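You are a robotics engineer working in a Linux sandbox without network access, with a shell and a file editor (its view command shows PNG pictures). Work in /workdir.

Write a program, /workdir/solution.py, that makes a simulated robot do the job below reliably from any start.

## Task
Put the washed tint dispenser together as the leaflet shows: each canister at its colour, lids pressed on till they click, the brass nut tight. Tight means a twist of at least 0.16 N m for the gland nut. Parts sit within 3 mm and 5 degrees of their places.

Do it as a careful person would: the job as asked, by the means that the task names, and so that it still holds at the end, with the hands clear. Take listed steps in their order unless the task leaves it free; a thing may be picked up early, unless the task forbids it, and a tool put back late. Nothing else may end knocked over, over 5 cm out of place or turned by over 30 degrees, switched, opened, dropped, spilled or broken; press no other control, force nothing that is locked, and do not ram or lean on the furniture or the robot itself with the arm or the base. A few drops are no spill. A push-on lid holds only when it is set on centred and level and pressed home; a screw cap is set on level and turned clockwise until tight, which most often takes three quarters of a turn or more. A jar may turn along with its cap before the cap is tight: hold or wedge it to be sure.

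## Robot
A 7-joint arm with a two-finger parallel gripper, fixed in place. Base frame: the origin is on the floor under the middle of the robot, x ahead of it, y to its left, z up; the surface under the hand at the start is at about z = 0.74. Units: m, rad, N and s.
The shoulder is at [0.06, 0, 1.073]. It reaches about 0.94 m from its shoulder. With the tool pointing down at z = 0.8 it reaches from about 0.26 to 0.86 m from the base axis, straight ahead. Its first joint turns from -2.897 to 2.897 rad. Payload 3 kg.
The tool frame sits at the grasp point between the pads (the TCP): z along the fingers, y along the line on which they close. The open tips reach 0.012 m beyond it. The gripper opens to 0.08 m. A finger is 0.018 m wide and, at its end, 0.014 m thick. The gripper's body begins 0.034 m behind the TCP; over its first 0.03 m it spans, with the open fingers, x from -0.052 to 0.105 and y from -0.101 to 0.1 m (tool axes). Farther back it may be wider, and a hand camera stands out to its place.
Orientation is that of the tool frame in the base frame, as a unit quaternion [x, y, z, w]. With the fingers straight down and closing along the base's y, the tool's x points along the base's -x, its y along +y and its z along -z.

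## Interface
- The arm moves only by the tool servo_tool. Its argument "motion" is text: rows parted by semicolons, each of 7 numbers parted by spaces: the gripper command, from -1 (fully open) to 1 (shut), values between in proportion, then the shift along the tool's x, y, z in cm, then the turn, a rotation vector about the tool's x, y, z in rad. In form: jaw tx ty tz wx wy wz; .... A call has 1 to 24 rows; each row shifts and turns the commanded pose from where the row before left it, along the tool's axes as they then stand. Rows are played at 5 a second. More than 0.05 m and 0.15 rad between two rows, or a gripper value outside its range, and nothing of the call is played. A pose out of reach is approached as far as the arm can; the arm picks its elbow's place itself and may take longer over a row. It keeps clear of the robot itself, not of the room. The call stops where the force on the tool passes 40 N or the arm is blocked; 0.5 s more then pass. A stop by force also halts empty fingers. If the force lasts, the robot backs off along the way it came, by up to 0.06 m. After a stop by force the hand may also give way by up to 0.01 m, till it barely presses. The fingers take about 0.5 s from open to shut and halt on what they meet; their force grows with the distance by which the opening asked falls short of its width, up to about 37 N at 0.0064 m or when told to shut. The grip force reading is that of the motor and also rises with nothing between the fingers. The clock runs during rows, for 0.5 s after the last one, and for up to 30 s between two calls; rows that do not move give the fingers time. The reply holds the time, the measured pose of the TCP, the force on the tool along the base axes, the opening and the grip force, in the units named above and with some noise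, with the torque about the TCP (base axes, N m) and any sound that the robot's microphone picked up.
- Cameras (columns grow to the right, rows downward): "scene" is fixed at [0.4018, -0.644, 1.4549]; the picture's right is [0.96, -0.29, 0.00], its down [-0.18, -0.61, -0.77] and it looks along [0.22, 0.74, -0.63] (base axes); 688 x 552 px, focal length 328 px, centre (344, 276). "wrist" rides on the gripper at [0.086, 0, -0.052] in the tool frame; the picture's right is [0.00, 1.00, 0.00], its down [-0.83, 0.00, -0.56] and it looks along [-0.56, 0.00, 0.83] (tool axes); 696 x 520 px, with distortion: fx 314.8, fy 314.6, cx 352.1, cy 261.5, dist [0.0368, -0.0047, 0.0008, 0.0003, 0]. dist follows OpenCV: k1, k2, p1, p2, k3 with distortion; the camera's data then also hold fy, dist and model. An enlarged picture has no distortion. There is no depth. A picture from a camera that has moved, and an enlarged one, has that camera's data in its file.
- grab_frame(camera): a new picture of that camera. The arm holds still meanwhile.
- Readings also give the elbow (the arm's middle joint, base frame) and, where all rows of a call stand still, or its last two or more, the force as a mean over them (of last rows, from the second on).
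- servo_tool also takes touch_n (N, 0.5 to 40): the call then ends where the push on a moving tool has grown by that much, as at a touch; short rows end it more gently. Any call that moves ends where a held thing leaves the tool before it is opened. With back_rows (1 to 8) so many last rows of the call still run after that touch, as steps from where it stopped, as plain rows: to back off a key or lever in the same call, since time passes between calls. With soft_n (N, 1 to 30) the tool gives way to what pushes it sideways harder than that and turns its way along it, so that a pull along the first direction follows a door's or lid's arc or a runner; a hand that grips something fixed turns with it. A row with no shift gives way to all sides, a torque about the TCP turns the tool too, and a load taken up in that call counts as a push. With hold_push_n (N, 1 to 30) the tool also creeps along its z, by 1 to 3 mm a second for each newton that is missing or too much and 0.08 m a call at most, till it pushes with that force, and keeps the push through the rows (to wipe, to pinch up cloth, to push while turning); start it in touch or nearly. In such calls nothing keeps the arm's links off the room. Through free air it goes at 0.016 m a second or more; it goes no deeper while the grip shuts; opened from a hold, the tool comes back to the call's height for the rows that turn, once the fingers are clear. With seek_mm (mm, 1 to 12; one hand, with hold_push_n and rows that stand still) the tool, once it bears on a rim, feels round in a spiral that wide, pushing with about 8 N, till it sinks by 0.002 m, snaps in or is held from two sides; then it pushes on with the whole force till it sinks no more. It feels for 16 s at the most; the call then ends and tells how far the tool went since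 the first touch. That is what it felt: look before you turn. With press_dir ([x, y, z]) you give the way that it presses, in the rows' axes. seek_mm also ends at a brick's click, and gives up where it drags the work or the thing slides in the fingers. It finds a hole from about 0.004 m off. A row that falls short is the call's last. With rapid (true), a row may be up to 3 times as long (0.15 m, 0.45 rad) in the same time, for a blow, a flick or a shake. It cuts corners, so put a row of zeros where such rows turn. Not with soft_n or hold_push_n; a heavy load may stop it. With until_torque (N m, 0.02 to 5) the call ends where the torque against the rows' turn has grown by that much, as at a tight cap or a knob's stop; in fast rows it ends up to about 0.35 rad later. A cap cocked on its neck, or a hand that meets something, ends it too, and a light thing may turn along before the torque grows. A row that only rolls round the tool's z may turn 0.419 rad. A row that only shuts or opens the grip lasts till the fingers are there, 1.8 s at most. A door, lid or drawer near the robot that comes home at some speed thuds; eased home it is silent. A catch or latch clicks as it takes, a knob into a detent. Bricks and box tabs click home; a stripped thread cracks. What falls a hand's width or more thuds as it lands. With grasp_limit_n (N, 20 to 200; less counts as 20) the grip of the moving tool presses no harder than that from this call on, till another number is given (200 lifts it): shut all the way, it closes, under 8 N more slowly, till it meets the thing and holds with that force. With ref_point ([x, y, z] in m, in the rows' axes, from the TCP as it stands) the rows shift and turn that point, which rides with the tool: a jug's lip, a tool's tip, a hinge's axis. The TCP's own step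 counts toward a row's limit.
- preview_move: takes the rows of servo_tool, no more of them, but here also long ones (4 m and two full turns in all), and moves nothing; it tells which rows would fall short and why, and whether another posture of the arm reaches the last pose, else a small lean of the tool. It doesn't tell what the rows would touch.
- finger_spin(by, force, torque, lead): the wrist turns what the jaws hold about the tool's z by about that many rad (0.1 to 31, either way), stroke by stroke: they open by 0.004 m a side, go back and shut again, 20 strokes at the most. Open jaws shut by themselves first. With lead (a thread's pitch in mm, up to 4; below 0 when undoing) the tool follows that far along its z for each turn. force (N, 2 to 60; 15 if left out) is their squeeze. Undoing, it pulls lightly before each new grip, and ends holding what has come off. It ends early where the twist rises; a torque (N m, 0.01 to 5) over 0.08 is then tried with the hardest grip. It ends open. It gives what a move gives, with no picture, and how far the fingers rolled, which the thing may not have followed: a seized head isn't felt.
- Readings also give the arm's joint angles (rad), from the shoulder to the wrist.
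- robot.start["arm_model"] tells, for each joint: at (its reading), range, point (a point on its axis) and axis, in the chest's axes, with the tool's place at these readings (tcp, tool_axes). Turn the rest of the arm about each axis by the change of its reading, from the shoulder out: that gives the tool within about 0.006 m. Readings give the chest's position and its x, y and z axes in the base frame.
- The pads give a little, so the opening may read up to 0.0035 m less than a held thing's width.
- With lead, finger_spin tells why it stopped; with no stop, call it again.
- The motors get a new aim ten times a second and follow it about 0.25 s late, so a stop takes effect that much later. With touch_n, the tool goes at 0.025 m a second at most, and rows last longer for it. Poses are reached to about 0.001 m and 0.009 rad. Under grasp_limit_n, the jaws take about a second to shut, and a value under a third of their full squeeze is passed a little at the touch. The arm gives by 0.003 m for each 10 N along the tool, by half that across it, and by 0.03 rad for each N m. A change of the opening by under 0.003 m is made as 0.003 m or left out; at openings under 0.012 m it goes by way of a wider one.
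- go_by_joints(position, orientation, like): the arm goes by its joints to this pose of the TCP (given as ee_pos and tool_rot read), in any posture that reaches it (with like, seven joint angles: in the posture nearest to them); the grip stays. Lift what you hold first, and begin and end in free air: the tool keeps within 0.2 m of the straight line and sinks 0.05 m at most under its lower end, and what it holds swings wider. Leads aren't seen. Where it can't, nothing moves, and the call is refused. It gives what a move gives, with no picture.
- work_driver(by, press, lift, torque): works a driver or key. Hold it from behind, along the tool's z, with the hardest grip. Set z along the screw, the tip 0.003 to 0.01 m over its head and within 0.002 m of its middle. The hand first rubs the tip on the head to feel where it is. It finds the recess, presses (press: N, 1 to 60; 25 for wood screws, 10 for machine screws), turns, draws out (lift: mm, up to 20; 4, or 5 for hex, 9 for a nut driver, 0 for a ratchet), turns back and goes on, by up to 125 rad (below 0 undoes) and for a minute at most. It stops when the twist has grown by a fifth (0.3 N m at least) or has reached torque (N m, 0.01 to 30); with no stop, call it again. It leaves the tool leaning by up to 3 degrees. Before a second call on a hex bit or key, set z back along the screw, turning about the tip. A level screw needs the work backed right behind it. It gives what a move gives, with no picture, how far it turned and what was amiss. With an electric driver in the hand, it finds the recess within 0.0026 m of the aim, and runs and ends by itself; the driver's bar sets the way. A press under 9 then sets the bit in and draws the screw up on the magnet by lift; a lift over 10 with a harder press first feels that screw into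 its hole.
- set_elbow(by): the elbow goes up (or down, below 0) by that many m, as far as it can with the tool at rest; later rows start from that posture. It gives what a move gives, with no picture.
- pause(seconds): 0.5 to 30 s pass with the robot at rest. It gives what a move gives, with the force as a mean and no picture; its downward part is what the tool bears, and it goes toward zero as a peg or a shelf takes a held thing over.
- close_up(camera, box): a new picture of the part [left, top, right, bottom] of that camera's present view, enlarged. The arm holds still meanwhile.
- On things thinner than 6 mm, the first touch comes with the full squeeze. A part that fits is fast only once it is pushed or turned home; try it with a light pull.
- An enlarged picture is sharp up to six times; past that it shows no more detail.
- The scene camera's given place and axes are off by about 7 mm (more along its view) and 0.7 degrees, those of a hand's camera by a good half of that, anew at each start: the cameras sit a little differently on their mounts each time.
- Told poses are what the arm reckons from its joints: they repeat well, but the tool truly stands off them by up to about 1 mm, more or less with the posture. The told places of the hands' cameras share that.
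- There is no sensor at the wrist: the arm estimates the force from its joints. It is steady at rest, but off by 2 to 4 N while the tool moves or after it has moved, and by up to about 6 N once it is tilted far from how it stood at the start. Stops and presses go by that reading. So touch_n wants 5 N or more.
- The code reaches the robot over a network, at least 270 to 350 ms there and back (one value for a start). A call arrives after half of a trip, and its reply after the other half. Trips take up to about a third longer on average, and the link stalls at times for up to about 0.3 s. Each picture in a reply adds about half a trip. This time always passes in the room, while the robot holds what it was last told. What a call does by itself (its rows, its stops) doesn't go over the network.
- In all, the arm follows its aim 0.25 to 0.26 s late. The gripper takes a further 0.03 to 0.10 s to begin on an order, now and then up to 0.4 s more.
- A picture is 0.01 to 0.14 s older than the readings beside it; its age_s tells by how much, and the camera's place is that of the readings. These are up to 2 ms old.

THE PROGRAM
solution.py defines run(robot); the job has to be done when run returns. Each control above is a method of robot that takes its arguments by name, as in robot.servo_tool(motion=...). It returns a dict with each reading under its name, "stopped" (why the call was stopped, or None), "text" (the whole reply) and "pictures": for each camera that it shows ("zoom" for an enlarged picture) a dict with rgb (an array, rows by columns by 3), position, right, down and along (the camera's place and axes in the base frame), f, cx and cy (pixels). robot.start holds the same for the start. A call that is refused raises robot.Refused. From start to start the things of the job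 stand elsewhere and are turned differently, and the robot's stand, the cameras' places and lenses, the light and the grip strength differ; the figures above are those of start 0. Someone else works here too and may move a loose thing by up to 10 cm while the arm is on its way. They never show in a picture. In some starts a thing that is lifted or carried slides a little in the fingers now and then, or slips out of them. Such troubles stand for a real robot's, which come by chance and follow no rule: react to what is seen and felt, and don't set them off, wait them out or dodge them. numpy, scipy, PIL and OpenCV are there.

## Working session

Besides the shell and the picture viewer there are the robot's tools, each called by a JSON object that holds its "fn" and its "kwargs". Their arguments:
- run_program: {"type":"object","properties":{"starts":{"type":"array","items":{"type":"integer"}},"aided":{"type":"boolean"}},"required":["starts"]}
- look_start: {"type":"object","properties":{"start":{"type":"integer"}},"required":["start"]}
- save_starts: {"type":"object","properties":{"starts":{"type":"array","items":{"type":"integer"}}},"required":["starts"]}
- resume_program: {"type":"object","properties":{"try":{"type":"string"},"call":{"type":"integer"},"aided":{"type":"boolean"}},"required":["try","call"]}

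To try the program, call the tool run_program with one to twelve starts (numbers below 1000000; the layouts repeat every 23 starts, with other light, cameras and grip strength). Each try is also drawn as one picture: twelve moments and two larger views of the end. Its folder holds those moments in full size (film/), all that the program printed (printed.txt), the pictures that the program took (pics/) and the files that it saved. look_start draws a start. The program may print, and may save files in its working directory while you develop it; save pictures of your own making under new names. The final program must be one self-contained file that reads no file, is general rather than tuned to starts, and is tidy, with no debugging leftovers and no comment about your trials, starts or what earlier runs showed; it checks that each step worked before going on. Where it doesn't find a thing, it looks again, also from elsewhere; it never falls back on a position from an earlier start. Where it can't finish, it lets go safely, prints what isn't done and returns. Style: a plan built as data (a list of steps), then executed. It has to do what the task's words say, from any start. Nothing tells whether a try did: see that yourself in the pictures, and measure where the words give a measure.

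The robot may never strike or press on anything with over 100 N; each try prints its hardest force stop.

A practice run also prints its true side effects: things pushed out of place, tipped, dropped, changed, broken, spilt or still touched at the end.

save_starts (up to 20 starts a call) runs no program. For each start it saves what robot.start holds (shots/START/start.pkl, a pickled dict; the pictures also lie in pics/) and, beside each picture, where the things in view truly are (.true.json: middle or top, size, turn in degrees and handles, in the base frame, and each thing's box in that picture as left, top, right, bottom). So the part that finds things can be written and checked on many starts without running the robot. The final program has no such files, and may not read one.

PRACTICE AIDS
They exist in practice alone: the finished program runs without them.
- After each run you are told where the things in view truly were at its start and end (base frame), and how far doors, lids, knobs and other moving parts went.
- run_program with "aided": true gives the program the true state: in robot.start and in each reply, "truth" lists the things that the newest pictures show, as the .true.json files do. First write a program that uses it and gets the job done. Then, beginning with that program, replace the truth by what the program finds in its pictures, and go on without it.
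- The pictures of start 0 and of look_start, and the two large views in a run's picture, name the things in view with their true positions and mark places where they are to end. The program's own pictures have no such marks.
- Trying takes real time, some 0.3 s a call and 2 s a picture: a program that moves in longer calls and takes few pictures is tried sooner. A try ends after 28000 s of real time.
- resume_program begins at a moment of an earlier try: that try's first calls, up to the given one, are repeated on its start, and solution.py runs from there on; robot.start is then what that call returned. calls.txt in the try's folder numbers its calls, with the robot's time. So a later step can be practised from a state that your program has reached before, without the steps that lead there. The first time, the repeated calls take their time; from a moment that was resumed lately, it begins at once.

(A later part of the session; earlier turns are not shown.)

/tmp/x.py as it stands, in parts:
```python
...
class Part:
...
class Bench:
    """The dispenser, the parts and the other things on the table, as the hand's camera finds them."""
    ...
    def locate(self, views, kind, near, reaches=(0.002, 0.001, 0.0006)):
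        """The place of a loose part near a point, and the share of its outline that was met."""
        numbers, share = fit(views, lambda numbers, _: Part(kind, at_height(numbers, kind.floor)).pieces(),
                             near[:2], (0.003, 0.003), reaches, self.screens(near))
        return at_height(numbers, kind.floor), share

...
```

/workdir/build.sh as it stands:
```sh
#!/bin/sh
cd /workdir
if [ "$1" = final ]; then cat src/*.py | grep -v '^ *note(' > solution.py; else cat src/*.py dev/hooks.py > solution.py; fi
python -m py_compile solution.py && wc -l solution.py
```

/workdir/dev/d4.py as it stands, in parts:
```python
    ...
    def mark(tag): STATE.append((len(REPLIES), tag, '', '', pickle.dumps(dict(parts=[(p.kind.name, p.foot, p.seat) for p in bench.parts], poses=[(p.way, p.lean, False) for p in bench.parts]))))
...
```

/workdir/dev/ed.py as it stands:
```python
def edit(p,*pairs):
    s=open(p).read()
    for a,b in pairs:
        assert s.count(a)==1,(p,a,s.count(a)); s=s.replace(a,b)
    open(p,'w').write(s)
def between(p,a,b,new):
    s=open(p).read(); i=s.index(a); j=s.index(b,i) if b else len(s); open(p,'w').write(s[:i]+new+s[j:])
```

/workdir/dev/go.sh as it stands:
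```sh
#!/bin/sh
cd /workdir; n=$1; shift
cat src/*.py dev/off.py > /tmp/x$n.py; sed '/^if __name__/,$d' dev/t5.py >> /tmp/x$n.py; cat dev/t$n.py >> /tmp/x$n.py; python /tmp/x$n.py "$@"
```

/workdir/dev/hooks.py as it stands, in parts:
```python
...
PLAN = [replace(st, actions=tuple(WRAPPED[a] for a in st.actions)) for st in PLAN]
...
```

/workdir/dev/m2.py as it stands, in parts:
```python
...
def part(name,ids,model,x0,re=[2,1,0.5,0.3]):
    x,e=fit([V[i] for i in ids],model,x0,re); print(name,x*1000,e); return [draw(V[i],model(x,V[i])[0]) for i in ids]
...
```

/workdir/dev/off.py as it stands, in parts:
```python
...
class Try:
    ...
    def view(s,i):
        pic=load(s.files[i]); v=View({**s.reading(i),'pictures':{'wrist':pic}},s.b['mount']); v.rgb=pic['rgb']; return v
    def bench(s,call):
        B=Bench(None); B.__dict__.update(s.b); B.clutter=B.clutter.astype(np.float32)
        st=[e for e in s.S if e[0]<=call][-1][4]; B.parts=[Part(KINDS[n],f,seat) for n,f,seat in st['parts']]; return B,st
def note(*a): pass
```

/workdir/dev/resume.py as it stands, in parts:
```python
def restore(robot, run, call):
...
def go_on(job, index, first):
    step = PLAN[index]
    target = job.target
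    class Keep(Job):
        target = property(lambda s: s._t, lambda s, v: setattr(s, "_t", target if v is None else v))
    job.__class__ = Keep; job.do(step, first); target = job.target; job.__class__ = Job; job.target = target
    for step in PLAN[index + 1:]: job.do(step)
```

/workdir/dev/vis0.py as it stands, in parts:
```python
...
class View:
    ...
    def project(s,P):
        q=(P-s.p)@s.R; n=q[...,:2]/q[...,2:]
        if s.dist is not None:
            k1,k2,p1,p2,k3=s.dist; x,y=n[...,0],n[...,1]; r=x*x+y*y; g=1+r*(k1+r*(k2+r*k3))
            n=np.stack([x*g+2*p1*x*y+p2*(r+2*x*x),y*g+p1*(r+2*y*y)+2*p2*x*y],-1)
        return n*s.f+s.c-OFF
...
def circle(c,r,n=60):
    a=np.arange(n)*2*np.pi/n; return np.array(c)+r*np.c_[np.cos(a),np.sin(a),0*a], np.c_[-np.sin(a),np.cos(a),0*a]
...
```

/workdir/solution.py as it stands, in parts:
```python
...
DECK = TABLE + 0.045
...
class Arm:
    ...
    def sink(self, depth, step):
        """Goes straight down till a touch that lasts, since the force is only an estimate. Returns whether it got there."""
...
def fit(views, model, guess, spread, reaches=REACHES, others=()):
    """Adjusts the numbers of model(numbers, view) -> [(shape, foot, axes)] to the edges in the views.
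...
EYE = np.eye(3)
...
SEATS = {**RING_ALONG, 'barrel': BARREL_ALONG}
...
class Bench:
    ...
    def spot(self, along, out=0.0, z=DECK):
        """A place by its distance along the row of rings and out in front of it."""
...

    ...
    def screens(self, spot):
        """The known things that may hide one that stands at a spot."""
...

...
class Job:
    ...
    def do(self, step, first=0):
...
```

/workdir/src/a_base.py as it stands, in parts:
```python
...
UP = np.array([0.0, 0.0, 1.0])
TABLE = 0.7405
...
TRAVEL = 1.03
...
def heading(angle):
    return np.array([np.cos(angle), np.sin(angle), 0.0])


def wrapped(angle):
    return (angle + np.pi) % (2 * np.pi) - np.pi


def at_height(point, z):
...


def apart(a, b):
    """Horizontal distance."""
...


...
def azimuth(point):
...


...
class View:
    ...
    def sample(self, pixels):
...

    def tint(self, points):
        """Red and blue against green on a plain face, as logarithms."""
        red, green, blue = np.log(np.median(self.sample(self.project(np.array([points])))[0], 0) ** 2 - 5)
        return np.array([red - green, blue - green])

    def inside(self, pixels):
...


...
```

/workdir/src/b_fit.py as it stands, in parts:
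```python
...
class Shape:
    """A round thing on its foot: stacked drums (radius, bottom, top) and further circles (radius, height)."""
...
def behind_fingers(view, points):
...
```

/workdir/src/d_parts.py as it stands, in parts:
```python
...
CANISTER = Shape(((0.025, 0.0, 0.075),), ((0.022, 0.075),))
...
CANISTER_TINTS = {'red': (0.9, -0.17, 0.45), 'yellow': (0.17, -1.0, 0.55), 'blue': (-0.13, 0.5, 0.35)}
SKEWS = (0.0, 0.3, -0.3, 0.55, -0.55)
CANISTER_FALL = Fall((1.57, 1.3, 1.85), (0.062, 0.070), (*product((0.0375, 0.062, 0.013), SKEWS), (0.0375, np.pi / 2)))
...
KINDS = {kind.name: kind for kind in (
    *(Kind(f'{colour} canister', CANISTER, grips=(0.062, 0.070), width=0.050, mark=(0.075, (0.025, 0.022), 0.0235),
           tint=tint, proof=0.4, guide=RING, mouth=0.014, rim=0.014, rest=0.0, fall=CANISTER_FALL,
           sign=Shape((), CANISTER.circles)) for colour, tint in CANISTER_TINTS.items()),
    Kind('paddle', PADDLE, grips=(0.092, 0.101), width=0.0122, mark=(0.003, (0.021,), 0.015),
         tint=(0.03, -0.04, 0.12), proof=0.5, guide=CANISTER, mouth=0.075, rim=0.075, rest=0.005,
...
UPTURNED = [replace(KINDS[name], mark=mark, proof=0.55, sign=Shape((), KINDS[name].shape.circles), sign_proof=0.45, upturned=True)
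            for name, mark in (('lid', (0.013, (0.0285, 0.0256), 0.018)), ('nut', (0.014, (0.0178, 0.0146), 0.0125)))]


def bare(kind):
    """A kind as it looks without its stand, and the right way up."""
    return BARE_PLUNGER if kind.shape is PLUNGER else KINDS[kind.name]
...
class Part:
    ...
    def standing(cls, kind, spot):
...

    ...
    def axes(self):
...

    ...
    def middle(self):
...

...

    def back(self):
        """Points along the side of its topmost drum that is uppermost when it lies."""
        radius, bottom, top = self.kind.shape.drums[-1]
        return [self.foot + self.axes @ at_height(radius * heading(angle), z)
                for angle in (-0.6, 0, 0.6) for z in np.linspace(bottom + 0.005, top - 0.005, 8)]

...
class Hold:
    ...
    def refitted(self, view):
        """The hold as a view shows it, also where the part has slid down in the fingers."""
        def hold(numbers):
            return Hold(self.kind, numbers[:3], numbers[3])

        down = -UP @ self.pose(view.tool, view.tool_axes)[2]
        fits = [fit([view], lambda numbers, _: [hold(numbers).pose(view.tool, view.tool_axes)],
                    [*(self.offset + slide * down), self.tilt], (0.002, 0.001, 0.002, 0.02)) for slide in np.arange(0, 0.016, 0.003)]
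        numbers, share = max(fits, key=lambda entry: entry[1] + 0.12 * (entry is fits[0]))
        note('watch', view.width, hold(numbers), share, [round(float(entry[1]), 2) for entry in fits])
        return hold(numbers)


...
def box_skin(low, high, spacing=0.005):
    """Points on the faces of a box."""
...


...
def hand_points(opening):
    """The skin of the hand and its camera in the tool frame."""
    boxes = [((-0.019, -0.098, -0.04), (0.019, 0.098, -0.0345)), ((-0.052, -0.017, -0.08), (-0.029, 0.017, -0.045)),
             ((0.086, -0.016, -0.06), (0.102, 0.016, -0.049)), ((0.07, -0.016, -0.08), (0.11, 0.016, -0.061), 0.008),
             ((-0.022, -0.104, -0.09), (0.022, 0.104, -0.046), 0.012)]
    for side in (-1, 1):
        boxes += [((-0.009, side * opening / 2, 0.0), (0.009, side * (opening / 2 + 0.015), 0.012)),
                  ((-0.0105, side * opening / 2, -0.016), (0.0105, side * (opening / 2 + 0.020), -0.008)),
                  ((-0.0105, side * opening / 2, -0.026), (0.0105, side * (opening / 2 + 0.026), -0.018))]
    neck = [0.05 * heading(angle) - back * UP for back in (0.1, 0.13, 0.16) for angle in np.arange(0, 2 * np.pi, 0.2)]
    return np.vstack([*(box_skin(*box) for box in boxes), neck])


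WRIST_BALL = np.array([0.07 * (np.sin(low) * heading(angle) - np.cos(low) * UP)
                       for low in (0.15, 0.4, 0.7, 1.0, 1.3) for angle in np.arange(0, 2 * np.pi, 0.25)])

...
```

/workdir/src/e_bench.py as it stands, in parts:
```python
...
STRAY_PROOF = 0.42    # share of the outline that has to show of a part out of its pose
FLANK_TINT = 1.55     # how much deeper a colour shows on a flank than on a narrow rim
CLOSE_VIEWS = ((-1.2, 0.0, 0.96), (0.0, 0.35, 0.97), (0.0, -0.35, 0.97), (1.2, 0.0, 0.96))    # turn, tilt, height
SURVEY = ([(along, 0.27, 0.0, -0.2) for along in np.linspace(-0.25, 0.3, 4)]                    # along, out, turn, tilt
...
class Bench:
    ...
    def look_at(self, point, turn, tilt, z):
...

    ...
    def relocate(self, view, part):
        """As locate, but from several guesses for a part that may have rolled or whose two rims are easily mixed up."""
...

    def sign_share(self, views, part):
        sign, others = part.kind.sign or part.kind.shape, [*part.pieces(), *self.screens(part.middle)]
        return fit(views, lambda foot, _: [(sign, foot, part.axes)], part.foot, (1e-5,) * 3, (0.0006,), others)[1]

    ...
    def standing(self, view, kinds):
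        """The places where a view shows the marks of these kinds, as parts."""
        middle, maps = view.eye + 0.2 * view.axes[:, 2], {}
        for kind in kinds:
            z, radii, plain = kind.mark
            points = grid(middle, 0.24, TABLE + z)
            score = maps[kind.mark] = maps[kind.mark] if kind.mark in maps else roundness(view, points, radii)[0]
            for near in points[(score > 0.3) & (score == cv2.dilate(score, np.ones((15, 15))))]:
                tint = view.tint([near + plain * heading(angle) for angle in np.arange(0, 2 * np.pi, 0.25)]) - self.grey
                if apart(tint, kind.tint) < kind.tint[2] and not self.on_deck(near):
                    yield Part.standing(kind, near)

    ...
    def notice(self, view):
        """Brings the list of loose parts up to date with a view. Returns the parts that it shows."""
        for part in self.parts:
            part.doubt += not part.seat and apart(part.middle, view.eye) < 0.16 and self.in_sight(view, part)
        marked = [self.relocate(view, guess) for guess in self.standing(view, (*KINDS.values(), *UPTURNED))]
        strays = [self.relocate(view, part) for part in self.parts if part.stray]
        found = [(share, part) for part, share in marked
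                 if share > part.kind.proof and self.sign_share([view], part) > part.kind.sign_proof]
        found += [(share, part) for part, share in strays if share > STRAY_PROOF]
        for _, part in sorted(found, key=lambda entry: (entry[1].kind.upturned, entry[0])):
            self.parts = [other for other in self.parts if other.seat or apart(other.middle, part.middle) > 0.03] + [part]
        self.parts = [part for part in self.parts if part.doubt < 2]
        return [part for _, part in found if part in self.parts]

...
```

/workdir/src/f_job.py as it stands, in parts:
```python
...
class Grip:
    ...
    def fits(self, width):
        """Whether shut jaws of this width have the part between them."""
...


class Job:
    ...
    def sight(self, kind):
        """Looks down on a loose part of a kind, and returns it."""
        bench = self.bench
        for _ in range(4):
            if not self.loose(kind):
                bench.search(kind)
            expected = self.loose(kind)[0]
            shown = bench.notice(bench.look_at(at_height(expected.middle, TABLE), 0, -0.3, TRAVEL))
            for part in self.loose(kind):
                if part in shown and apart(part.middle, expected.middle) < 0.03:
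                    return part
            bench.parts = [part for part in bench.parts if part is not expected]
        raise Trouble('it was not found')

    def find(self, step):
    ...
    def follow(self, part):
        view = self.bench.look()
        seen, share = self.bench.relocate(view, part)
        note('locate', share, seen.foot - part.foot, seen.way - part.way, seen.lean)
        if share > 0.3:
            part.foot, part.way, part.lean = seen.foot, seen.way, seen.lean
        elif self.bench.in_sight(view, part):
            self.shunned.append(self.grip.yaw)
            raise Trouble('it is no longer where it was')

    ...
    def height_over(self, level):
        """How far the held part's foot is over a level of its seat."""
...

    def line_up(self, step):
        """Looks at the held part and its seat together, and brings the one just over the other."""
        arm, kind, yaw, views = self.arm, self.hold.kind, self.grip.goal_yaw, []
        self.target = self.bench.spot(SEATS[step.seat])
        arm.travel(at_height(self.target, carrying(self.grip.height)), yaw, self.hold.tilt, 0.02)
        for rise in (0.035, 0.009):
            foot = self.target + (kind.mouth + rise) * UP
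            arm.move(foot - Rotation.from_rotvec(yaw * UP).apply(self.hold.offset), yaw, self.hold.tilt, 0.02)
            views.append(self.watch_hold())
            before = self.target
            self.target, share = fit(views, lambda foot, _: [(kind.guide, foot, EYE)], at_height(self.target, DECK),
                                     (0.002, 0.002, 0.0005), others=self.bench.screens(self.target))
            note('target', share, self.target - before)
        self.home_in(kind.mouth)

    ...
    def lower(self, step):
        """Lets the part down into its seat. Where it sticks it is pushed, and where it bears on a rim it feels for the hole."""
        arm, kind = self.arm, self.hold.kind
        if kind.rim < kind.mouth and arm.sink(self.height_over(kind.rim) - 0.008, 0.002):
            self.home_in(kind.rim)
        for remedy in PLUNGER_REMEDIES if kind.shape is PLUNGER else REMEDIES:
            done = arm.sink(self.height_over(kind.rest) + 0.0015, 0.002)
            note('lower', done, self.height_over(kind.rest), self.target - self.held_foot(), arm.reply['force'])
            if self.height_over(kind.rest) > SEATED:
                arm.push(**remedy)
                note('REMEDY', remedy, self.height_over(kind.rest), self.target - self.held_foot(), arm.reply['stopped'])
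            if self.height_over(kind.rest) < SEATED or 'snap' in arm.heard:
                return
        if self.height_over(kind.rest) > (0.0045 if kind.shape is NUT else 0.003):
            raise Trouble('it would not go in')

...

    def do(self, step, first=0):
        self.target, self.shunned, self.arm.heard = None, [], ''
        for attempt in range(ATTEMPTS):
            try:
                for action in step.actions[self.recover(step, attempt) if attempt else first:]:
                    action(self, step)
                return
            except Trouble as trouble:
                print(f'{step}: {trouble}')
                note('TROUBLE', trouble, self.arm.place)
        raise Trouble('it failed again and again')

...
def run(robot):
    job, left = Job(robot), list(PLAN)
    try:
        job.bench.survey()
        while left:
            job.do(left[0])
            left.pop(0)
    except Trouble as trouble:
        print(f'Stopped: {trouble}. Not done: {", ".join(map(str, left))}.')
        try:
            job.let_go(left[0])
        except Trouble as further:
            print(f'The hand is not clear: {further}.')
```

View /workdir/runs/054_start8/film.png

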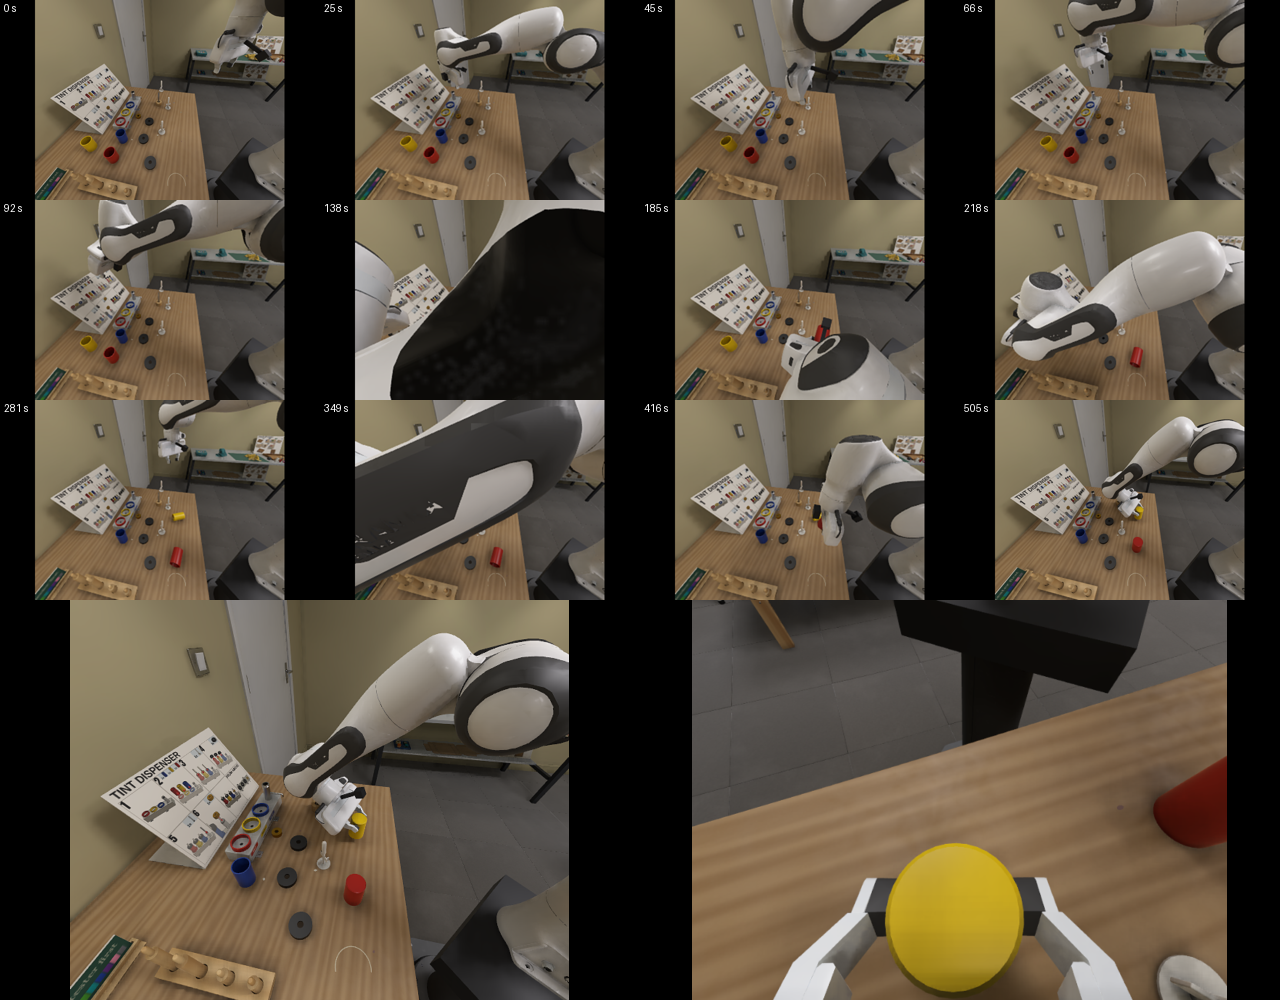

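```bash
cd /workdir; cat > dev/t38.py <<'EOF'
def bright(view, pts): return (view.sample(view.project(np.array([pts])))[0] ** 2 - 8).sum(1) + 6
def hollow(view, end, axes):
    ring = np.array([heading(a) for a in np.arange(0, 2 * np.pi, 0.2)]) @ axes.T
    rim, inner = bright(view, end + 0.0235 * ring), bright(view, end + 0.016 * ring)
    return np.log(np.median(rim) / np.median(inner)), np.log(np.percentile(rim,75) / np.percentile(inner,25))
for run in ('054_start5', '054_start8', '054_start13', '054_start1'):
    T = Try(run); marks = [e for e in T.S if e[1] in ('up', 'lying', 'lying end', 'down', 'down end')]
    B = Bench(None); B.__dict__.update(T.b)
    spans = [(marks[0], 0, marks[0][0])] + [(a, a[0], b[0]) for a, b in zip(marks[1::2], marks[2::2])]
    for m, lo, hi in spans:
        B.parts = [Part(KINDS[n], f, s, w, l) for (n, f, s), (w, l, _) in zip(m[4]['parts'], m[4]['poses'])]
        V = [T.view(i) for i in T.frames if lo <= i < hi]
        for p in B.parts:
            if p.kind.shape is not CANISTER: continue
            near = sorted((v for v in V if v.inside(v.project(p.middle))), key=lambda v: apart(v.eye, p.middle))[:6]
            q, share = B.relocate(near[0], p); q, share = B.locate(near, q)
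            for name, z, sgn in (('top', 0.075, 1), ('foot', 0, -1)):
                end = q.foot + z * q.axes[:, 2]; out = []
                for v in V:
                    ray = v.eye - end; c = sgn * ray @ q.axes[:, 2] / np.linalg.norm(ray)
                    if c > 0.25 and v.inside(v.project(end)) and not behind_fingers(v, end[None])[0] and np.linalg.norm(ray) < 0.45:
                        out.append((c, np.linalg.norm(ray), *hollow(v, end, q.axes)))
                if out:
                    o = np.array(sorted(out))
                    print(run[4:], m[1], p.kind.name[:4], 'lean %.1f sh %.2f' % (q.lean, share), name, ' '.join('%.1f:%.2f' % (e[0], e[2]) for e in o[:: max(1, len(o) // 7)]), '| min %.2f max %.2f' % (o[:, 2].min(), o[:, 2].max()))
EOF
sh dev/go.sh 38
```

```text
start5 up blue lean 0.0 sh 0.80 top 0.6:1.43 0.7:1.43 0.8:1.20 0.8:1.42 0.9:1.99 0.9:1.65 0.9:1.58 1.0:1.42 | min 1.11 max 2.14
start5 up red  lean 0.0 sh 0.69 top 0.8:1.38 0.8:1.64 0.8:1.62 0.8:1.33 0.8:1.32 0.9:1.35 0.9:1.89 1.0:1.52 1.0:1.57 | min 1.32 max 1.89
start5 up yell lean 0.0 sh 0.87 top 0.5:0.81 0.5:0.95 0.7:1.11 0.7:1.12 0.8:1.13 0.8:0.93 0.8:1.14 0.8:1.01 0.8:1.24 0.8:1.02 0.8:1.16 1.0:1.10 1.0:1.09 | min 0.81 max 1.24
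start5 lying yell lean 1.6 sh 0.70 foot 0.3:0.02 0.4:0.14 | min 0.02 max 0.14
start5 lying red  lean 1.6 sh 0.54 foot 0.3:0.14 | min 0.14 max 0.14
start5 down red  lean 0.0 sh 0.34 top 0.8:0.05 0.8:0.05 0.9:-0.12 1.0:-0.07 1.0:-0.04 | min -0.12 max 0.05
start5 down yell lean 0.0 sh 0.47 top 0.7:-0.11 0.8:-0.21 0.8:-0.12 0.9:-0.15 0.9:-0.08 0.9:-0.17 0.9:-0.19 1.0:-0.08 1.0:-0.13 | min -0.21 max -0.08
start8 up blue lean 0.0 sh 0.65 top 0.6:1.32 0.8:1.66 0.8:1.71 0.8:1.20 0.9:1.54 0.9:1.49 0.9:1.34 0.9:1.59 0.9:1.31 0.9:1.61 | min 1.20 max 1.71
start8 up red  lean 0.0 sh 0.68 top 0.8:1.38 0.8:1.50 0.9:1.51 0.9:1.58 0.9:1.44 0.9:1.42 0.9:1.41 0.9:1.38 | min 1.38 max 1.58
start8 up yell lean 0.0 sh 0.83 top 0.6:0.88 0.7:0.86 0.7:0.97 0.8:0.92 0.8:1.22 0.9:1.19 0.9:1.16 1.0:0.91 | min 0.86 max 1.22
start8 lying red  lean 1.6 sh 0.52 foot 0.4:0.17 0.4:0.22 | min 0.17 max 0.22
start8 lying blue lean 0.0 sh 0.66 top 0.7:1.28 0.8:1.70 0.8:1.70 0.8:1.22 0.9:1.56 0.9:1.37 0.9:1.61 0.9:1.62 0.9:1.31 0.9:1.36 | min 1.22 max 1.70
start13 up blue lean 0.0 sh 0.85 top 0.4:1.33 0.6:1.49 0.6:1.74 0.8:1.72 0.8:1.39 0.9:1.43 0.9:1.52 0.9:1.55 0.9:1.39 0.9:1.57 0.9:1.76 1.0:1.40 1.0:1.49 | min 1.33 max 1.76
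start13 up red  lean 0.0 sh 0.81 top 0.5:1.08 0.5:1.69 0.7:1.16 0.7:1.37 0.8:1.31 0.8:1.55 0.9:1.37 0.9:1.39 0.9:1.38 1.0:1.36 1.0:1.26 | min 1.08 max 1.69
start13 up yell lean 0.0 sh 0.85 top 0.7:0.95 0.8:0.95 0.8:0.94 0.8:0.94 0.9:0.97 0.9:1.06 | min 0.94 max 1.06
start13 lying yell lean 0.0 sh 0.87 top 0.7:0.92 0.8:0.91 0.8:0.91 0.8:1.23 0.9:0.96 0.9:1.36 0.9:1.04 | min 0.91 max 1.36
start13 lying red  lean 1.5 sh 0.72 foot 0.3:0.10 0.4:0.12 0.5:0.09 | min 0.09 max 0.12
start13 lying blue lean 1.6 sh 0.68 top 0.4:0.86 0.5:0.99 0.5:1.02 | min 0.86 max 1.02
start13 down yell lean 0.0 sh 0.87 top 0.7:0.92 0.8:0.93 0.8:0.93 0.8:1.18 0.9:0.94 0.9:1.41 0.9:1.04 | min 0.92 max 1.41
start13 down red  lean 1.6 sh 0.68 top 0.3:0.14 0.4:0.17 0.5:0.20 | min 0.14 max 0.20
start13 down blue lean 0.0 sh 0.52 top 0.8:-0.03 0.8:-0.03 0.9:-0.49 0.9:-0.39 0.9:-0.16 | min -0.49 max -0.03
start1 up blue lean 0.0 sh 0.84 top 0.7:1.75 0.7:1.17 0.8:1.95 0.8:1.73 0.8:1.89 0.8:1.63 0.8:1.54 0.8:1.25 0.9:1.64 0.9:1.67 1.0:1.34 1.0:1.39 1.0:1.70 | min 1.17 max 1.95
start1 up red  lean 0.0 sh 0.82 top 0.5:1.55 0.7:1.54 0.7:1.45 0.8:1.58 0.8:1.50 0.8:1.50 0.8:1.42 0.9:1.42 0.9:1.72 0.9:1.68 1.0:1.44 1.0:1.41 | min 1.41 max 1.72
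start1 up yell lean 0.0 sh 0.91 top 0.5:0.83 0.5:0.79 0.7:1.17 0.7:1.16 0.8:1.12 0.8:1.18 0.8:1.06 0.8:1.19 0.8:1.22 0.8:1.13 0.9:1.12 1.0:1.09 1.0:1.01 | min 0.79 max 1.22
```

```bash
cd /workdir; python - <<'EOF'
import sys; sys.path.insert(0,'dev')
from ed import edit, between
edit('src/a_base.py',
("""    def tint(self, points):
        \"\"\"Red and blue against green on a plain face, as logarithms.\"\"\"
        red, green, blue = np.log(np.median(self.sample(self.project(np.array([points])))[0], 0) ** 2 - 5)
""","""    def colour(self, points):
        return np.median(self.sample(self.project(np.array([points])))[0], 0) ** 2 - 5

    def tint(self, points):
        \"\"\"Red and blue against green on a plain face, as logarithms.\"\"\"
        red, green, blue = np.log(self.colour(points))
"""),
("""def wrapped(angle):""","""def circle(radius):
    return radius * np.array([heading(angle) for angle in np.arange(0, 2 * np.pi, 0.2)])


def wrapped(angle):"""))
edit('src/d_parts.py',
("""    neck = [0.05 * heading(angle) - back * UP for back in (0.1, 0.13, 0.16) for angle in np.arange(0, 2 * np.pi, 0.2)]
    return np.vstack([*(box_skin(*box) for box in boxes), neck])
""","""    return np.vstack([*(box_skin(*box) for box in boxes), *(circle(0.05) - back * UP for back in np.linspace(0.1, 0.18, 9))])
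"""),
("""np.array([0.07 * (np.sin(low) * heading(angle) - np.cos(low) * UP)
                       for low in (0.15, 0.4, 0.7, 1.0, 1.3) for angle in np.arange(0, 2 * np.pi, 0.25)])""",
"""0.07 * np.vstack([circle(np.sin(low)) - np.cos(low) * UP for low in np.linspace(0.1, 1.3, 8)])"""),
("""            for name, mark in (('lid', (0.013, (0.0285, 0.0256), 0.018)), ('nut', (0.014, (0.0178, 0.0146), 0.0125)))]
""","""            for name, mark in (('lid', (0.013, (0.0285, 0.0256), 0.018)), ('nut', (0.014, (0.0178, 0.0146), 0.0125)))]
UPTURNED += [replace(kind, mark=(0.075, (0.025,), 0.016), tint=tuple(FLANK_TINT * np.array(kind.tint)), proof=0.5, upturned=True,
                     sign=Shape((), ((0.025, 0.0),)), fall=replace(kind.fall, carries=((0.013, 0.0), (0.005, 0.0))))
             for kind in KINDS.values() if kind.shape is CANISTER]
"""),
("""SKEWS = (0.0,""","""FLANK_TINT = 1.55    # how much deeper a colour shows on a wide face than on a narrow rim
SKEWS = (0.0,"""),
("""    def back(self):""","""    def reversed(self):
        \"\"\"Turned end for end.\"\"\"
        return Part(self.kind, 2 * self.middle - self.foot, way=self.way + np.pi, lean=np.pi - self.lean)

    def gapes(self, view):
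        \"\"\"Whether the end of a canister that faces a view is its mouth, which is far darker within than on its rim.\"\"\"
        end = min(self.foot, self.reversed().foot, key=lambda point: np.linalg.norm(point - view.eye))
        rim, within = (view.colour(end + circle(radius) @ self.axes.T).sum() for radius in (0.0235, 0.016))
        note('gapes', self.kind.name, self.lean, np.log(rim / within))
        return rim > 1.6 * within

    def back(self):"""))
edit('src/e_bench.py',
("""FLANK_TINT = 1.55     # how much deeper a colour shows on a flank than on a narrow rim
""",""),
("""view.tint([near + plain * heading(angle) for angle in np.arange(0, 2 * np.pi, 0.25)])""","""view.tint(near + circle(plain))"""),
("""                 if share > part.kind.proof and self.sign_share([view], part) > part.kind.sign_proof]
""","""                 if share > part.kind.proof and self.sign_share([view], part) > part.kind.sign_proof
                 and (part.kind.shape is not CANISTER or part.gapes(view) != part.kind.upturned)]
"""),
("""    def sign_share(self, views, part):""","""    def orient(self, part):
        \"\"\"Looks along a lying canister to tell its mouth from its bottom.\"\"\"
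        view = self.look_at(at_height(part.middle, TABLE), wrapped(2 * (part.way - azimuth(part.middle))) / 2, 0, TRAVEL)
        away, towards = sorted((part, part.reversed()), key=lambda guess: np.linalg.norm(guess.foot - view.eye))
        part.update(towards if self.relocate(view, towards)[0].gapes(view) else away)

    def sign_share(self, views, part):"""))
edit('src/d_parts.py',
("""    def reversed(self):""","""    def update(self, seen):
        self.foot, self.way, self.lean = seen.foot, seen.way, seen.lean

    def reversed(self):"""))
edit('src/f_job.py',
("""            part.foot, part.way, part.lean = seen.foot, seen.way, seen.lean
""","""            part.update(seen)
"""),
("""                if part in shown and apart(part.middle, expected.middle) < 0.03:
                    return part
""","""                if part in shown and apart(part.middle, expected.middle) < 0.03:
                    if part.on_side and kind.shape is CANISTER:
                        bench.orient(part)
                    return part
"""))
EOF
cat > dev/t39.py <<'EOF'
for run in sys.argv[1:]:
    T = Try(run); marks = [e for e in T.S if e[1] in ('up', 'lying', 'lying end', 'down', 'down end')]
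    B = Bench(None); B.__dict__.update(T.b)
    spans = [(marks[0], 0, marks[0][0])] + [(a, a[0], b[0]) for a, b in zip(marks[1::2], marks[2::2])]
    for m, lo, hi in spans:
        tally = {}
        for i in T.frames:
            if lo <= i < hi:
                v = T.view(i)
                for g in B.standing(v, [k for k in (*KINDS.values(), *UPTURNED) if k.shape is CANISTER]):
                    B.parts = []; p, share = B.relocate(v, g); sg = B.sign_share([v], p)
                    ok = share > p.kind.proof and sg > p.kind.sign_proof and p.gapes(v) != p.kind.upturned
                    t = v.tint(at_height(p.middle, TABLE + 0.075) + circle(p.kind.mark[2])) - B.grey
                    tally.setdefault((p.kind.name[:4], p.kind.upturned, *p.middle[:2].round(1)), []).append((ok, share, sg, *t))
        for k, e in tally.items():
            e = np.array(e)
            if e[:, 0].any() or e[:, 1].max() > 0.5: print(run[4:], m[1], k[:2], np.round(k[2:], 1), '%d/%d' % (e[:, 0].sum(), len(e)), 'share', np.percentile(e[:, 1], (0, 50, 100)).round(2), 'sign', np.percentile(e[:, 2], (0, 50)).round(2), 'tint', np.median(e[:, 3:], 0).round(2))
EOF
sh dev/go.sh 39 054_start5 054_start13 054_start8
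```

```text
start5 up ('yell', False) [ 0.8 -0. ] 11/22 share [0.14 0.41 0.91] sign [0.11 0.72] tint [ 0.19 -0.86]
start5 up ('blue', False) [ 0.7 -0. ] 16/16 share [0.54 0.71 0.91] sign [0.7  0.99] tint [-0.12  0.48]
start5 up ('red ', True) [0.7 0.1] 0/10 share [0.16 0.21 0.9 ] sign [0.15 0.33] tint [ 1.31 -0.44]
start5 up ('yell', True) [ 0.8 -0. ] 0/10 share [0.16 0.21 0.85] sign [0.2  0.31] tint [ 0.26 -1.92]
start5 up ('blue', True) [ 0.7 -0. ] 0/6 share [0.17 0.23 0.68] sign [0.28 0.34] tint [-0.17  0.5 ]
start5 up ('red ', False) [0.7 0.1] 7/10 share [0.16 0.57 0.93] sign [0.29 0.92] tint [ 0.71 -0.19]
start5 down ('red ', False) [ 0.5 -0.3] 0/5 share [0.27 0.48 0.59] sign [0.03 0.28] tint [ 1.11 -0.19]
start5 down ('red ', True) [ 0.5 -0.3] 3/7 share [0.23 0.58 0.74] sign [0.   0.49] tint [ 1.28 -0.1 ]
start5 down ('yell', False) [ 0.6 -0.1] 0/11 share [0.15 0.46 0.6 ] sign [0.06 0.21] tint [ 0.18 -1.05]
start5 down ('yell', True) [ 0.6 -0.1] 6/10 share [0.21 0.62 0.79] sign [0.12 0.38] tint [ 0.17 -1.5 ]
start13 up ('blue', False) [0.8 0.1] 15/15 share [0.7  0.82 0.91] sign [0.9 1. ] tint [-0.17  0.53]
start13 up ('blue', True) [0.8 0.1] 0/4 share [0.32 0.5  0.76] sign [0.35 0.54] tint [-0.35  0.81]
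start13 up ('red ', False) [0.8 0. ] 9/14 share [0.18 0.74 0.95] sign [0.19 1.  ] tint [ 0.82 -0.16]
start13 up ('red ', True) [0.8 0. ] 0/12 share [0.21 0.31 0.94] sign [0.12 0.35] tint [ 1.36 -0.39]
start13 up ('yell', False) [ 0.8 -0.2] 4/6 share [0.18 0.82 0.9 ] sign [0.21 1.  ] tint [ 0.15 -1.15]
start13 lying ('yell', False) [ 0.8 -0.2] 5/7 share [0.21 0.81 0.92] sign [0.37 1.  ] tint [ 0.15 -1.14]
start13 lying ('yell', True) [ 0.8 -0.2] 0/5 share [0.25 0.28 0.9 ] sign [0.19 0.34] tint [ 0.24 -1.58]
start13 down ('blue', False) [0.5 0.4] 0/5 share [0.5  0.57 0.63] sign [0.19 0.36] tint [-0.15  0.55]
start13 down ('blue', True) [0.5 0.4] 3/6 share [0.21 0.68 0.75] sign [0.21 0.37] tint [-0.22  0.57]
start13 down ('yell', False) [ 0.8 -0.2] 5/8 share [0.19 0.81 0.95] sign [0.18 1.  ] tint [ 0.15 -1.15]
start13 down ('yell', True) [ 0.8 -0.2] 0/7 share [0.26 0.3  0.92] sign [0.29 0.32] tint [ 0.24 -1.68]
start8 up ('red ', False) [0.5 0.6] 9/10 share [0.22 0.66 0.75] sign [0.38 1.  ] tint [ 0.86 -0.18]
start8 up ('blue', False) [0.6 0.5] 12/13 share [0.21 0.64 0.75] sign [0.5  0.97] tint [-0.11  0.5 ]
start8 up ('blue', True) [0.6 0.5] 0/10 share [0.15 0.23 0.58] sign [0.   0.26] tint [-0.11  0.52]
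start8 up ('yell', False) [0.6 0.7] 7/7 share [0.65 0.78 1.  ] sign [0.73 1.  ] tint [ 0.15 -0.8 ]
start8 up ('red ', True) [0.5 0.6] 0/3 share [0.22 0.62 0.64] sign [0.32 0.33] tint [ 2.05 -0.19]
start8 up ('yell', True) [0.6 0.7] 0/1 share [1. 1. 1.] sign [1. 1.] tint [ 0.23 -0.93]
start8 lying ('blue', False) [0.6 0.5] 9/11 share [0.46 0.67 0.91] sign [0.   0.94] tint [-0.09  0.51]
start8 lying ('blue', True) [0.6 0.5] 0/7 share [0.19 0.24 0.54] sign [0.25 0.33] tint [-0.08  0.56]
```

```bash
cd /workdir; sed -i 's/sign=Shape((), ((0.025, 0.0),)), fall/sign=Shape((), ((0.0238, 0.0),)), fall/; s/mark=(0.075, (0.025,), 0.016)/mark=(0.075, (0.0245,), 0.016)/' src/d_parts.py; sed -i 's/if e\[:, 0\].any() or e\[:, 1\].max() > 0.5: print/if k[1] and (e[:, 0].any() or e[:, 1].max() > 0.5): print/' dev/t39.py; sh dev/go.sh 39 054_start5 054_start13 054_start8
```

```text
start5 up ('red ', True) [0.7 0.1] 0/10 share [0.15 0.21 0.9 ] sign [0.   0.15] tint [ 1.3  -0.44]
start5 up ('yell', True) [ 0.8 -0. ] 0/10 share [0.16 0.2  0.85] sign [0.   0.14] tint [ 0.26 -1.92]
start5 up ('blue', True) [ 0.7 -0. ] 0/6 share [0.18 0.24 0.68] sign [0.   0.17] tint [-0.15  0.53]
start5 down ('red ', True) [ 0.5 -0.3] 0/6 share [0.43 0.61 0.74] sign [0.   0.27] tint [ 1.3 -0.1]
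start5 down ('yell', True) [ 0.6 -0.1] 3/11 share [0.21 0.62 0.79] sign [0.02 0.18] tint [ 0.17 -1.53]
start13 up ('blue', True) [0.8 0.1] 0/4 share [0.32 0.5  0.76] sign [0.04 0.16] tint [-0.35  0.81]
start13 up ('red ', True) [0.8 0. ] 0/14 share [0.22 0.27 0.94] sign [0.   0.17] tint [ 1.33 -0.38]
start13 lying ('yell', True) [ 0.8 -0.2] 0/5 share [0.25 0.28 0.9 ] sign [0.   0.13] tint [ 0.24 -1.71]
start13 down ('blue', True) [0.5 0.4] 1/7 share [0.21 0.67 0.75] sign [0.   0.17] tint [-0.13  0.45]
start13 down ('yell', True) [ 0.8 -0.2] 0/6 share [0.26 0.29 0.92] sign [0.   0.18] tint [ 0.24 -1.63]
start8 up ('blue', True) [0.6 0.5] 0/11 share [0.15 0.26 0.56] sign [0.   0.14] tint [-0.1   0.51]
start8 up ('red ', True) [0.5 0.6] 0/3 share [0.23 0.62 0.64] sign [0.   0.04] tint [ 2.05 -0.19]
start8 lying ('blue', True) [0.6 0.5] 0/7 share [0.2  0.25 0.54] sign [0.06 0.13] tint [-0.08  0.55]
```

```bash
cd /workdir; python - <<'EOF'
import sys; sys.path.insert(0,'dev')
from ed import edit
edit('src/d_parts.py',("sign=Shape((), ((0.0238, 0.0),)), fall","sign=None, fall"),("mark=(0.075, (0.0245,), 0.016)","mark=(0.075, (0.025,), 0.016)"),("tint)), proof=0.5,","tint)), proof=0.45,"))
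EOF
sh dev/go.sh 39 054_start5 054_start13 054_start8 | grep -v " 0/"
cat > dev/r7.py <<'EOF'
def _run(robot):
    job, index, first = restore(robot, '049_start42', 285)
    job.target = None; job.hold = None; job.bench.parts = [p for p in job.bench.parts if p.kind.name != 'yellow canister']
    for step in PLAN[index:index + 1]: job.do(step)
EOF
cat src/*.py dev/hooks.py dev/resume.py dev/r7.py > solution.py
```

```text
start5 down ('red ', True) [ 0.5 -0.3] 4/7 share [0.23 0.58 0.74] sign [0.22 0.57] tint [ 1.28 -0.1 ]
start5 down ('yell', True) [ 0.6 -0.1] 8/10 share [0.21 0.62 0.79] sign [0.18 0.61] tint [ 0.17 -1.5 ]
start13 down ('blue', True) [0.5 0.4] 5/6 share [0.21 0.68 0.75] sign [0.21 0.67] tint [-0.22  0.57]
```

{"fn": "resume_program", "kwargs": {"try": "049_start42", "call": 285}}

```text
start 42: the program ran to its end; ended at 1144 s after 283 calls; force stops 0; side effects: none; picture: runs/055_start42/film.png
truly, at the start (base frame, m): red tint canister middle [0.658, 0.113, 0.777], turned -169.0 degrees; stirring paddle middle [0.523, -0.182, 0.794], turned 57.0 degrees; yellow tint canister middle [0.891, 0.138, 0.777], turned -146.0 degrees; stirring paddle middle [0.454, -0.32, 0.794], turned -107.0 degrees; blue tint canister middle [0.764, 0.062, 0.777], turned 179.0 degrees; stirring paddle middle [0.595, -0.175, 0.794], turned 66.0 degrees; pump plunger middle [0.729, -0.386, 0.801], turned -65.0 degrees; canister lid middle [0.455, 0.149, 0.746], turned 169.0 degrees; canister lid middle [0.563, 0.028, 0.746], turned 49.0 degrees; canister lid middle [0.402, -0.034, 0.746], turned 92.0 degrees; gland nut middle [0.561, -0.083, 0.747], turned -19.0 degrees; short post middle [0.54, 0.255, 0.783], turned -90.0 degrees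; short post middle [0.6, 0.255, 0.783], turned -90.0 degrees; long post middle [0.66, 0.255, 0.811], turned -90.0 degrees
truly, at the end (base frame, m): red tint canister middle [0.714, -0.038, 0.822], turned 176.0 degrees; stirring paddle middle [0.523, -0.182, 0.794], turned 57.0 degrees; yellow tint canister middle [0.716, -0.113, 0.822], turned -157.0 degrees; stirring paddle middle [0.454, -0.32, 0.794], turned -107.0 degrees; blue tint canister middle [0.764, 0.062, 0.777], turned 179.0 degrees; stirring paddle middle [0.595, -0.175, 0.794], turned 66.0 degrees; pump plunger middle [0.729, -0.386, 0.801], turned -65.0 degrees; canister lid middle [0.455, 0.149, 0.746], turned 169.0 degrees; canister lid middle [0.563, 0.028, 0.746], turned 49.0 degrees; canister lid middle [0.402, -0.034, 0.746], turned 92.0 degrees; gland nut middle [0.561, -0.083, 0.747], turned -19.0 degrees; leaflet middle [0.909, -0.246, 0.873], turned -92.0 degrees; plunger holder middle [0.729, -0.386, 0.755], turned -65.0 degrees; long post middle [0.72, 0.255, 0.811], turned -90.0 degrees; long post middle [0.66, 0.255, 0.811], turned -90.0 degrees
truly, parts that move: light switch rocker turns from -7 (shut) to 7 (open) degrees: 7 at the start, 7 to 7 on the way, 7 at the end
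yellow canister (yellow seat): it slipped out of the fingers
yellow canister (yellow seat): it slipped out of the fingers
```

```bash
cd /workdir; grep -vE "^[0-9]+ (stray|target|miss|lower)" runs/055_start42/log.txt | grep -vE "gapes (red|blue)" | cut -c1-170
```

```text
0 ===== yellow canister yellow
3 gapes yellow canister 0.0000 -0.0850
3 gapes yellow canister 3.142 -0.0858
6 gapes yellow canister 3.142 -0.174
6 move yellow canister [415.6 -164.2 778.0] 0.0000 3.142 0.303 3.142 0.600 0.0130
12 locate 0.617 [-1.0 -0.5 0.0] 0.0000 3.142
16 locate 0.666 [0.6 1.0 0.0] 0.0000 3.142
19 gripped 0.0497 <-0.6 -0.2 -12.9 t-2.539>
21 HEARD thud
21 TROUBLE it slipped out of the fingers [416.6 -179.4 949.0]
30 ===== yellow canister yellow
97 gapes yellow canister 1.556 -0.0427
97 move yellow canister [336.9 -220.7 765.0] 0.565 1.561 0.176 0 -0.700 0.0620
102 locate 0.887 [0.6 1.0 -0.1] -0.0059 1.567
107 locate 0.905 [-0.0 0.3 0.2] 0.0009 1.571
110 gripped 0.0493 <-0.5 0.4 -61.5 t0.872>
111 HEARD thud
111 TROUBLE it slipped out of the fingers [358.0 -206.7 926.3]
119 ===== yellow canister yellow
186 gapes yellow canister 1.557 -0.0350
186 move yellow canister [444.3 -166.2 764.2] 6.847 1.561 0.0144 0.0000 0.0000 0.0375
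190 locate 0.848 [1.0 0.8 1.3] 0.0040 1.606
195 locate 0.883 [0.1 0.2 1.3] 0.0009 1.592
198 gripped 0.0490 <-0.9 -0.0 -37.0 t1.591>
205 set down [365.8 -213.1 765.5] -0.109 1.570 [0.4 -0.3 -0.1] [0.4, 0.8, 1.3] [-0.707, 0.316, 0.054, 2.765, -0.154, 0.045, -0.393]
214 gapes yellow canister 1.578 -0.0571
214 move yellow canister [367.2 -199.9 763.9] -0.0716 1.571 0.451 0 -0.600 0.0620
218 locate 0.901 [0.4 2.9 -0.6] -0.0415 1.565
223 locate 0.905 [-0.2 0.4 1.3] -0.0019 1.572
226 gripped 0.0493 <-0.1 2.6 -62.3 t0.974>
229 watch 0.0493 <-0.2 0.3 -62.4 t0.970> 0.622 [0.62, 0.5, 0.44, 0.37, 0.3, 0.07]
237 set down [415.8 -163.1 778.0] 0.0000 0.0000 [0.2 0.1 0.9] [0.1, -0.5, 6.4] [-0.698, 0.318, -0.044, 2.608, 1.51, 0.983, -2.878]
245 gapes yellow canister 0.0000 1.151
245 grip [416.2 -164.3 740.5] cost 0.01 h0.062 o0.064 t0.0 turn 0.5 0.9
249 locate 0.958 [-0.1 0.5 0.0] 0.0000 0.0000
253 locate 0.849 [0.2 0.1 0.0] 0.0000 0.0000
256 gripped 0.0500 <0.1 0.2 -62.6 t-0.002>
259 watch 0.0500 <0.5 -0.8 -62.6 t-0.006> 0.876 [0.88, 0.52, 0.34, 0.34, 0.31, 0.3]
263 watch 0.0500 <-0.2 -0.5 -62.4 t-0.004> 0.883 [0.88, 0.53, 0.34, 0.32, 0.31, 0.3]
266 watch 0.0500 <-0.0 -0.3 -62.2 t-0.003> 0.879 [0.88, 0.52, 0.45, 0.44, 0.39, 0.32]
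281 sits 0.962 [0.5 -0.3 0.1]
```

```bash
cd /workdir; python - <<'EOF'
import sys; sys.path.insert(0,'dev')
from ed import edit
edit('src/f_job.py',
("""            before = self.target
            self.target, share = fit(views, lambda foot, _: [(kind.guide, foot, EYE)], at_height(self.target, DECK),
                                     (0.002, 0.002, 0.0005), others=self.bench.screens(self.target))
            note('target', share, self.target - before)
""","""            self.target, _ = fit(views, lambda foot, _: [(kind.guide, foot, EYE)], at_height(self.target, DECK),
                                 (0.002, 0.002, 0.0005), others=self.bench.screens(self.target))
            note('target', _, self.target - self.bench.spot(SEATS[step.seat]))
"""),
("""            done = arm.sink(self.height_over(kind.rest) + 0.0015, 0.002)
            note('lower', done, ""","""            arm.sink(self.height_over(kind.rest) + 0.0015, 0.002)
            note('lower', """),
("""    def do(self, step, first=0):""","""    def do(self, step):"""),
("""if attempt else first:]""","""if attempt else 0:]"""),
("""    except Trouble as trouble:
        print(f'Stopped""","""    except (Trouble, robot.Refused) as trouble:
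        print(f'Stopped"""),
("""        except Trouble as further:""","""        except (Trouble, robot.Refused) as further:"""))
edit('src/d_parts.py',("""        numbers, share = max(fits, key=lambda entry: entry[1] + 0.12 * (entry is fits[0]))
        note('watch', view.width, hold(numbers), share, ""","""        numbers, _ = max(fits, key=lambda entry: entry[1] + 0.12 * (entry is fits[0]))
        note('watch', view.width, hold(numbers), _, """))
edit('dev/resume.py',("job.do(step, first);","job.do(replace(step, actions=step.actions[first:]));"))
EOF
./build.sh final; python -m pyflakes solution.py 2>&1 | head; awk 'length>140' solution.py | wc -l; ./build.sh; cp -r src dev/src_056
```

```text
1471 solution.py
python3.13: No module named pyflakes
1
1533 solution.py
```

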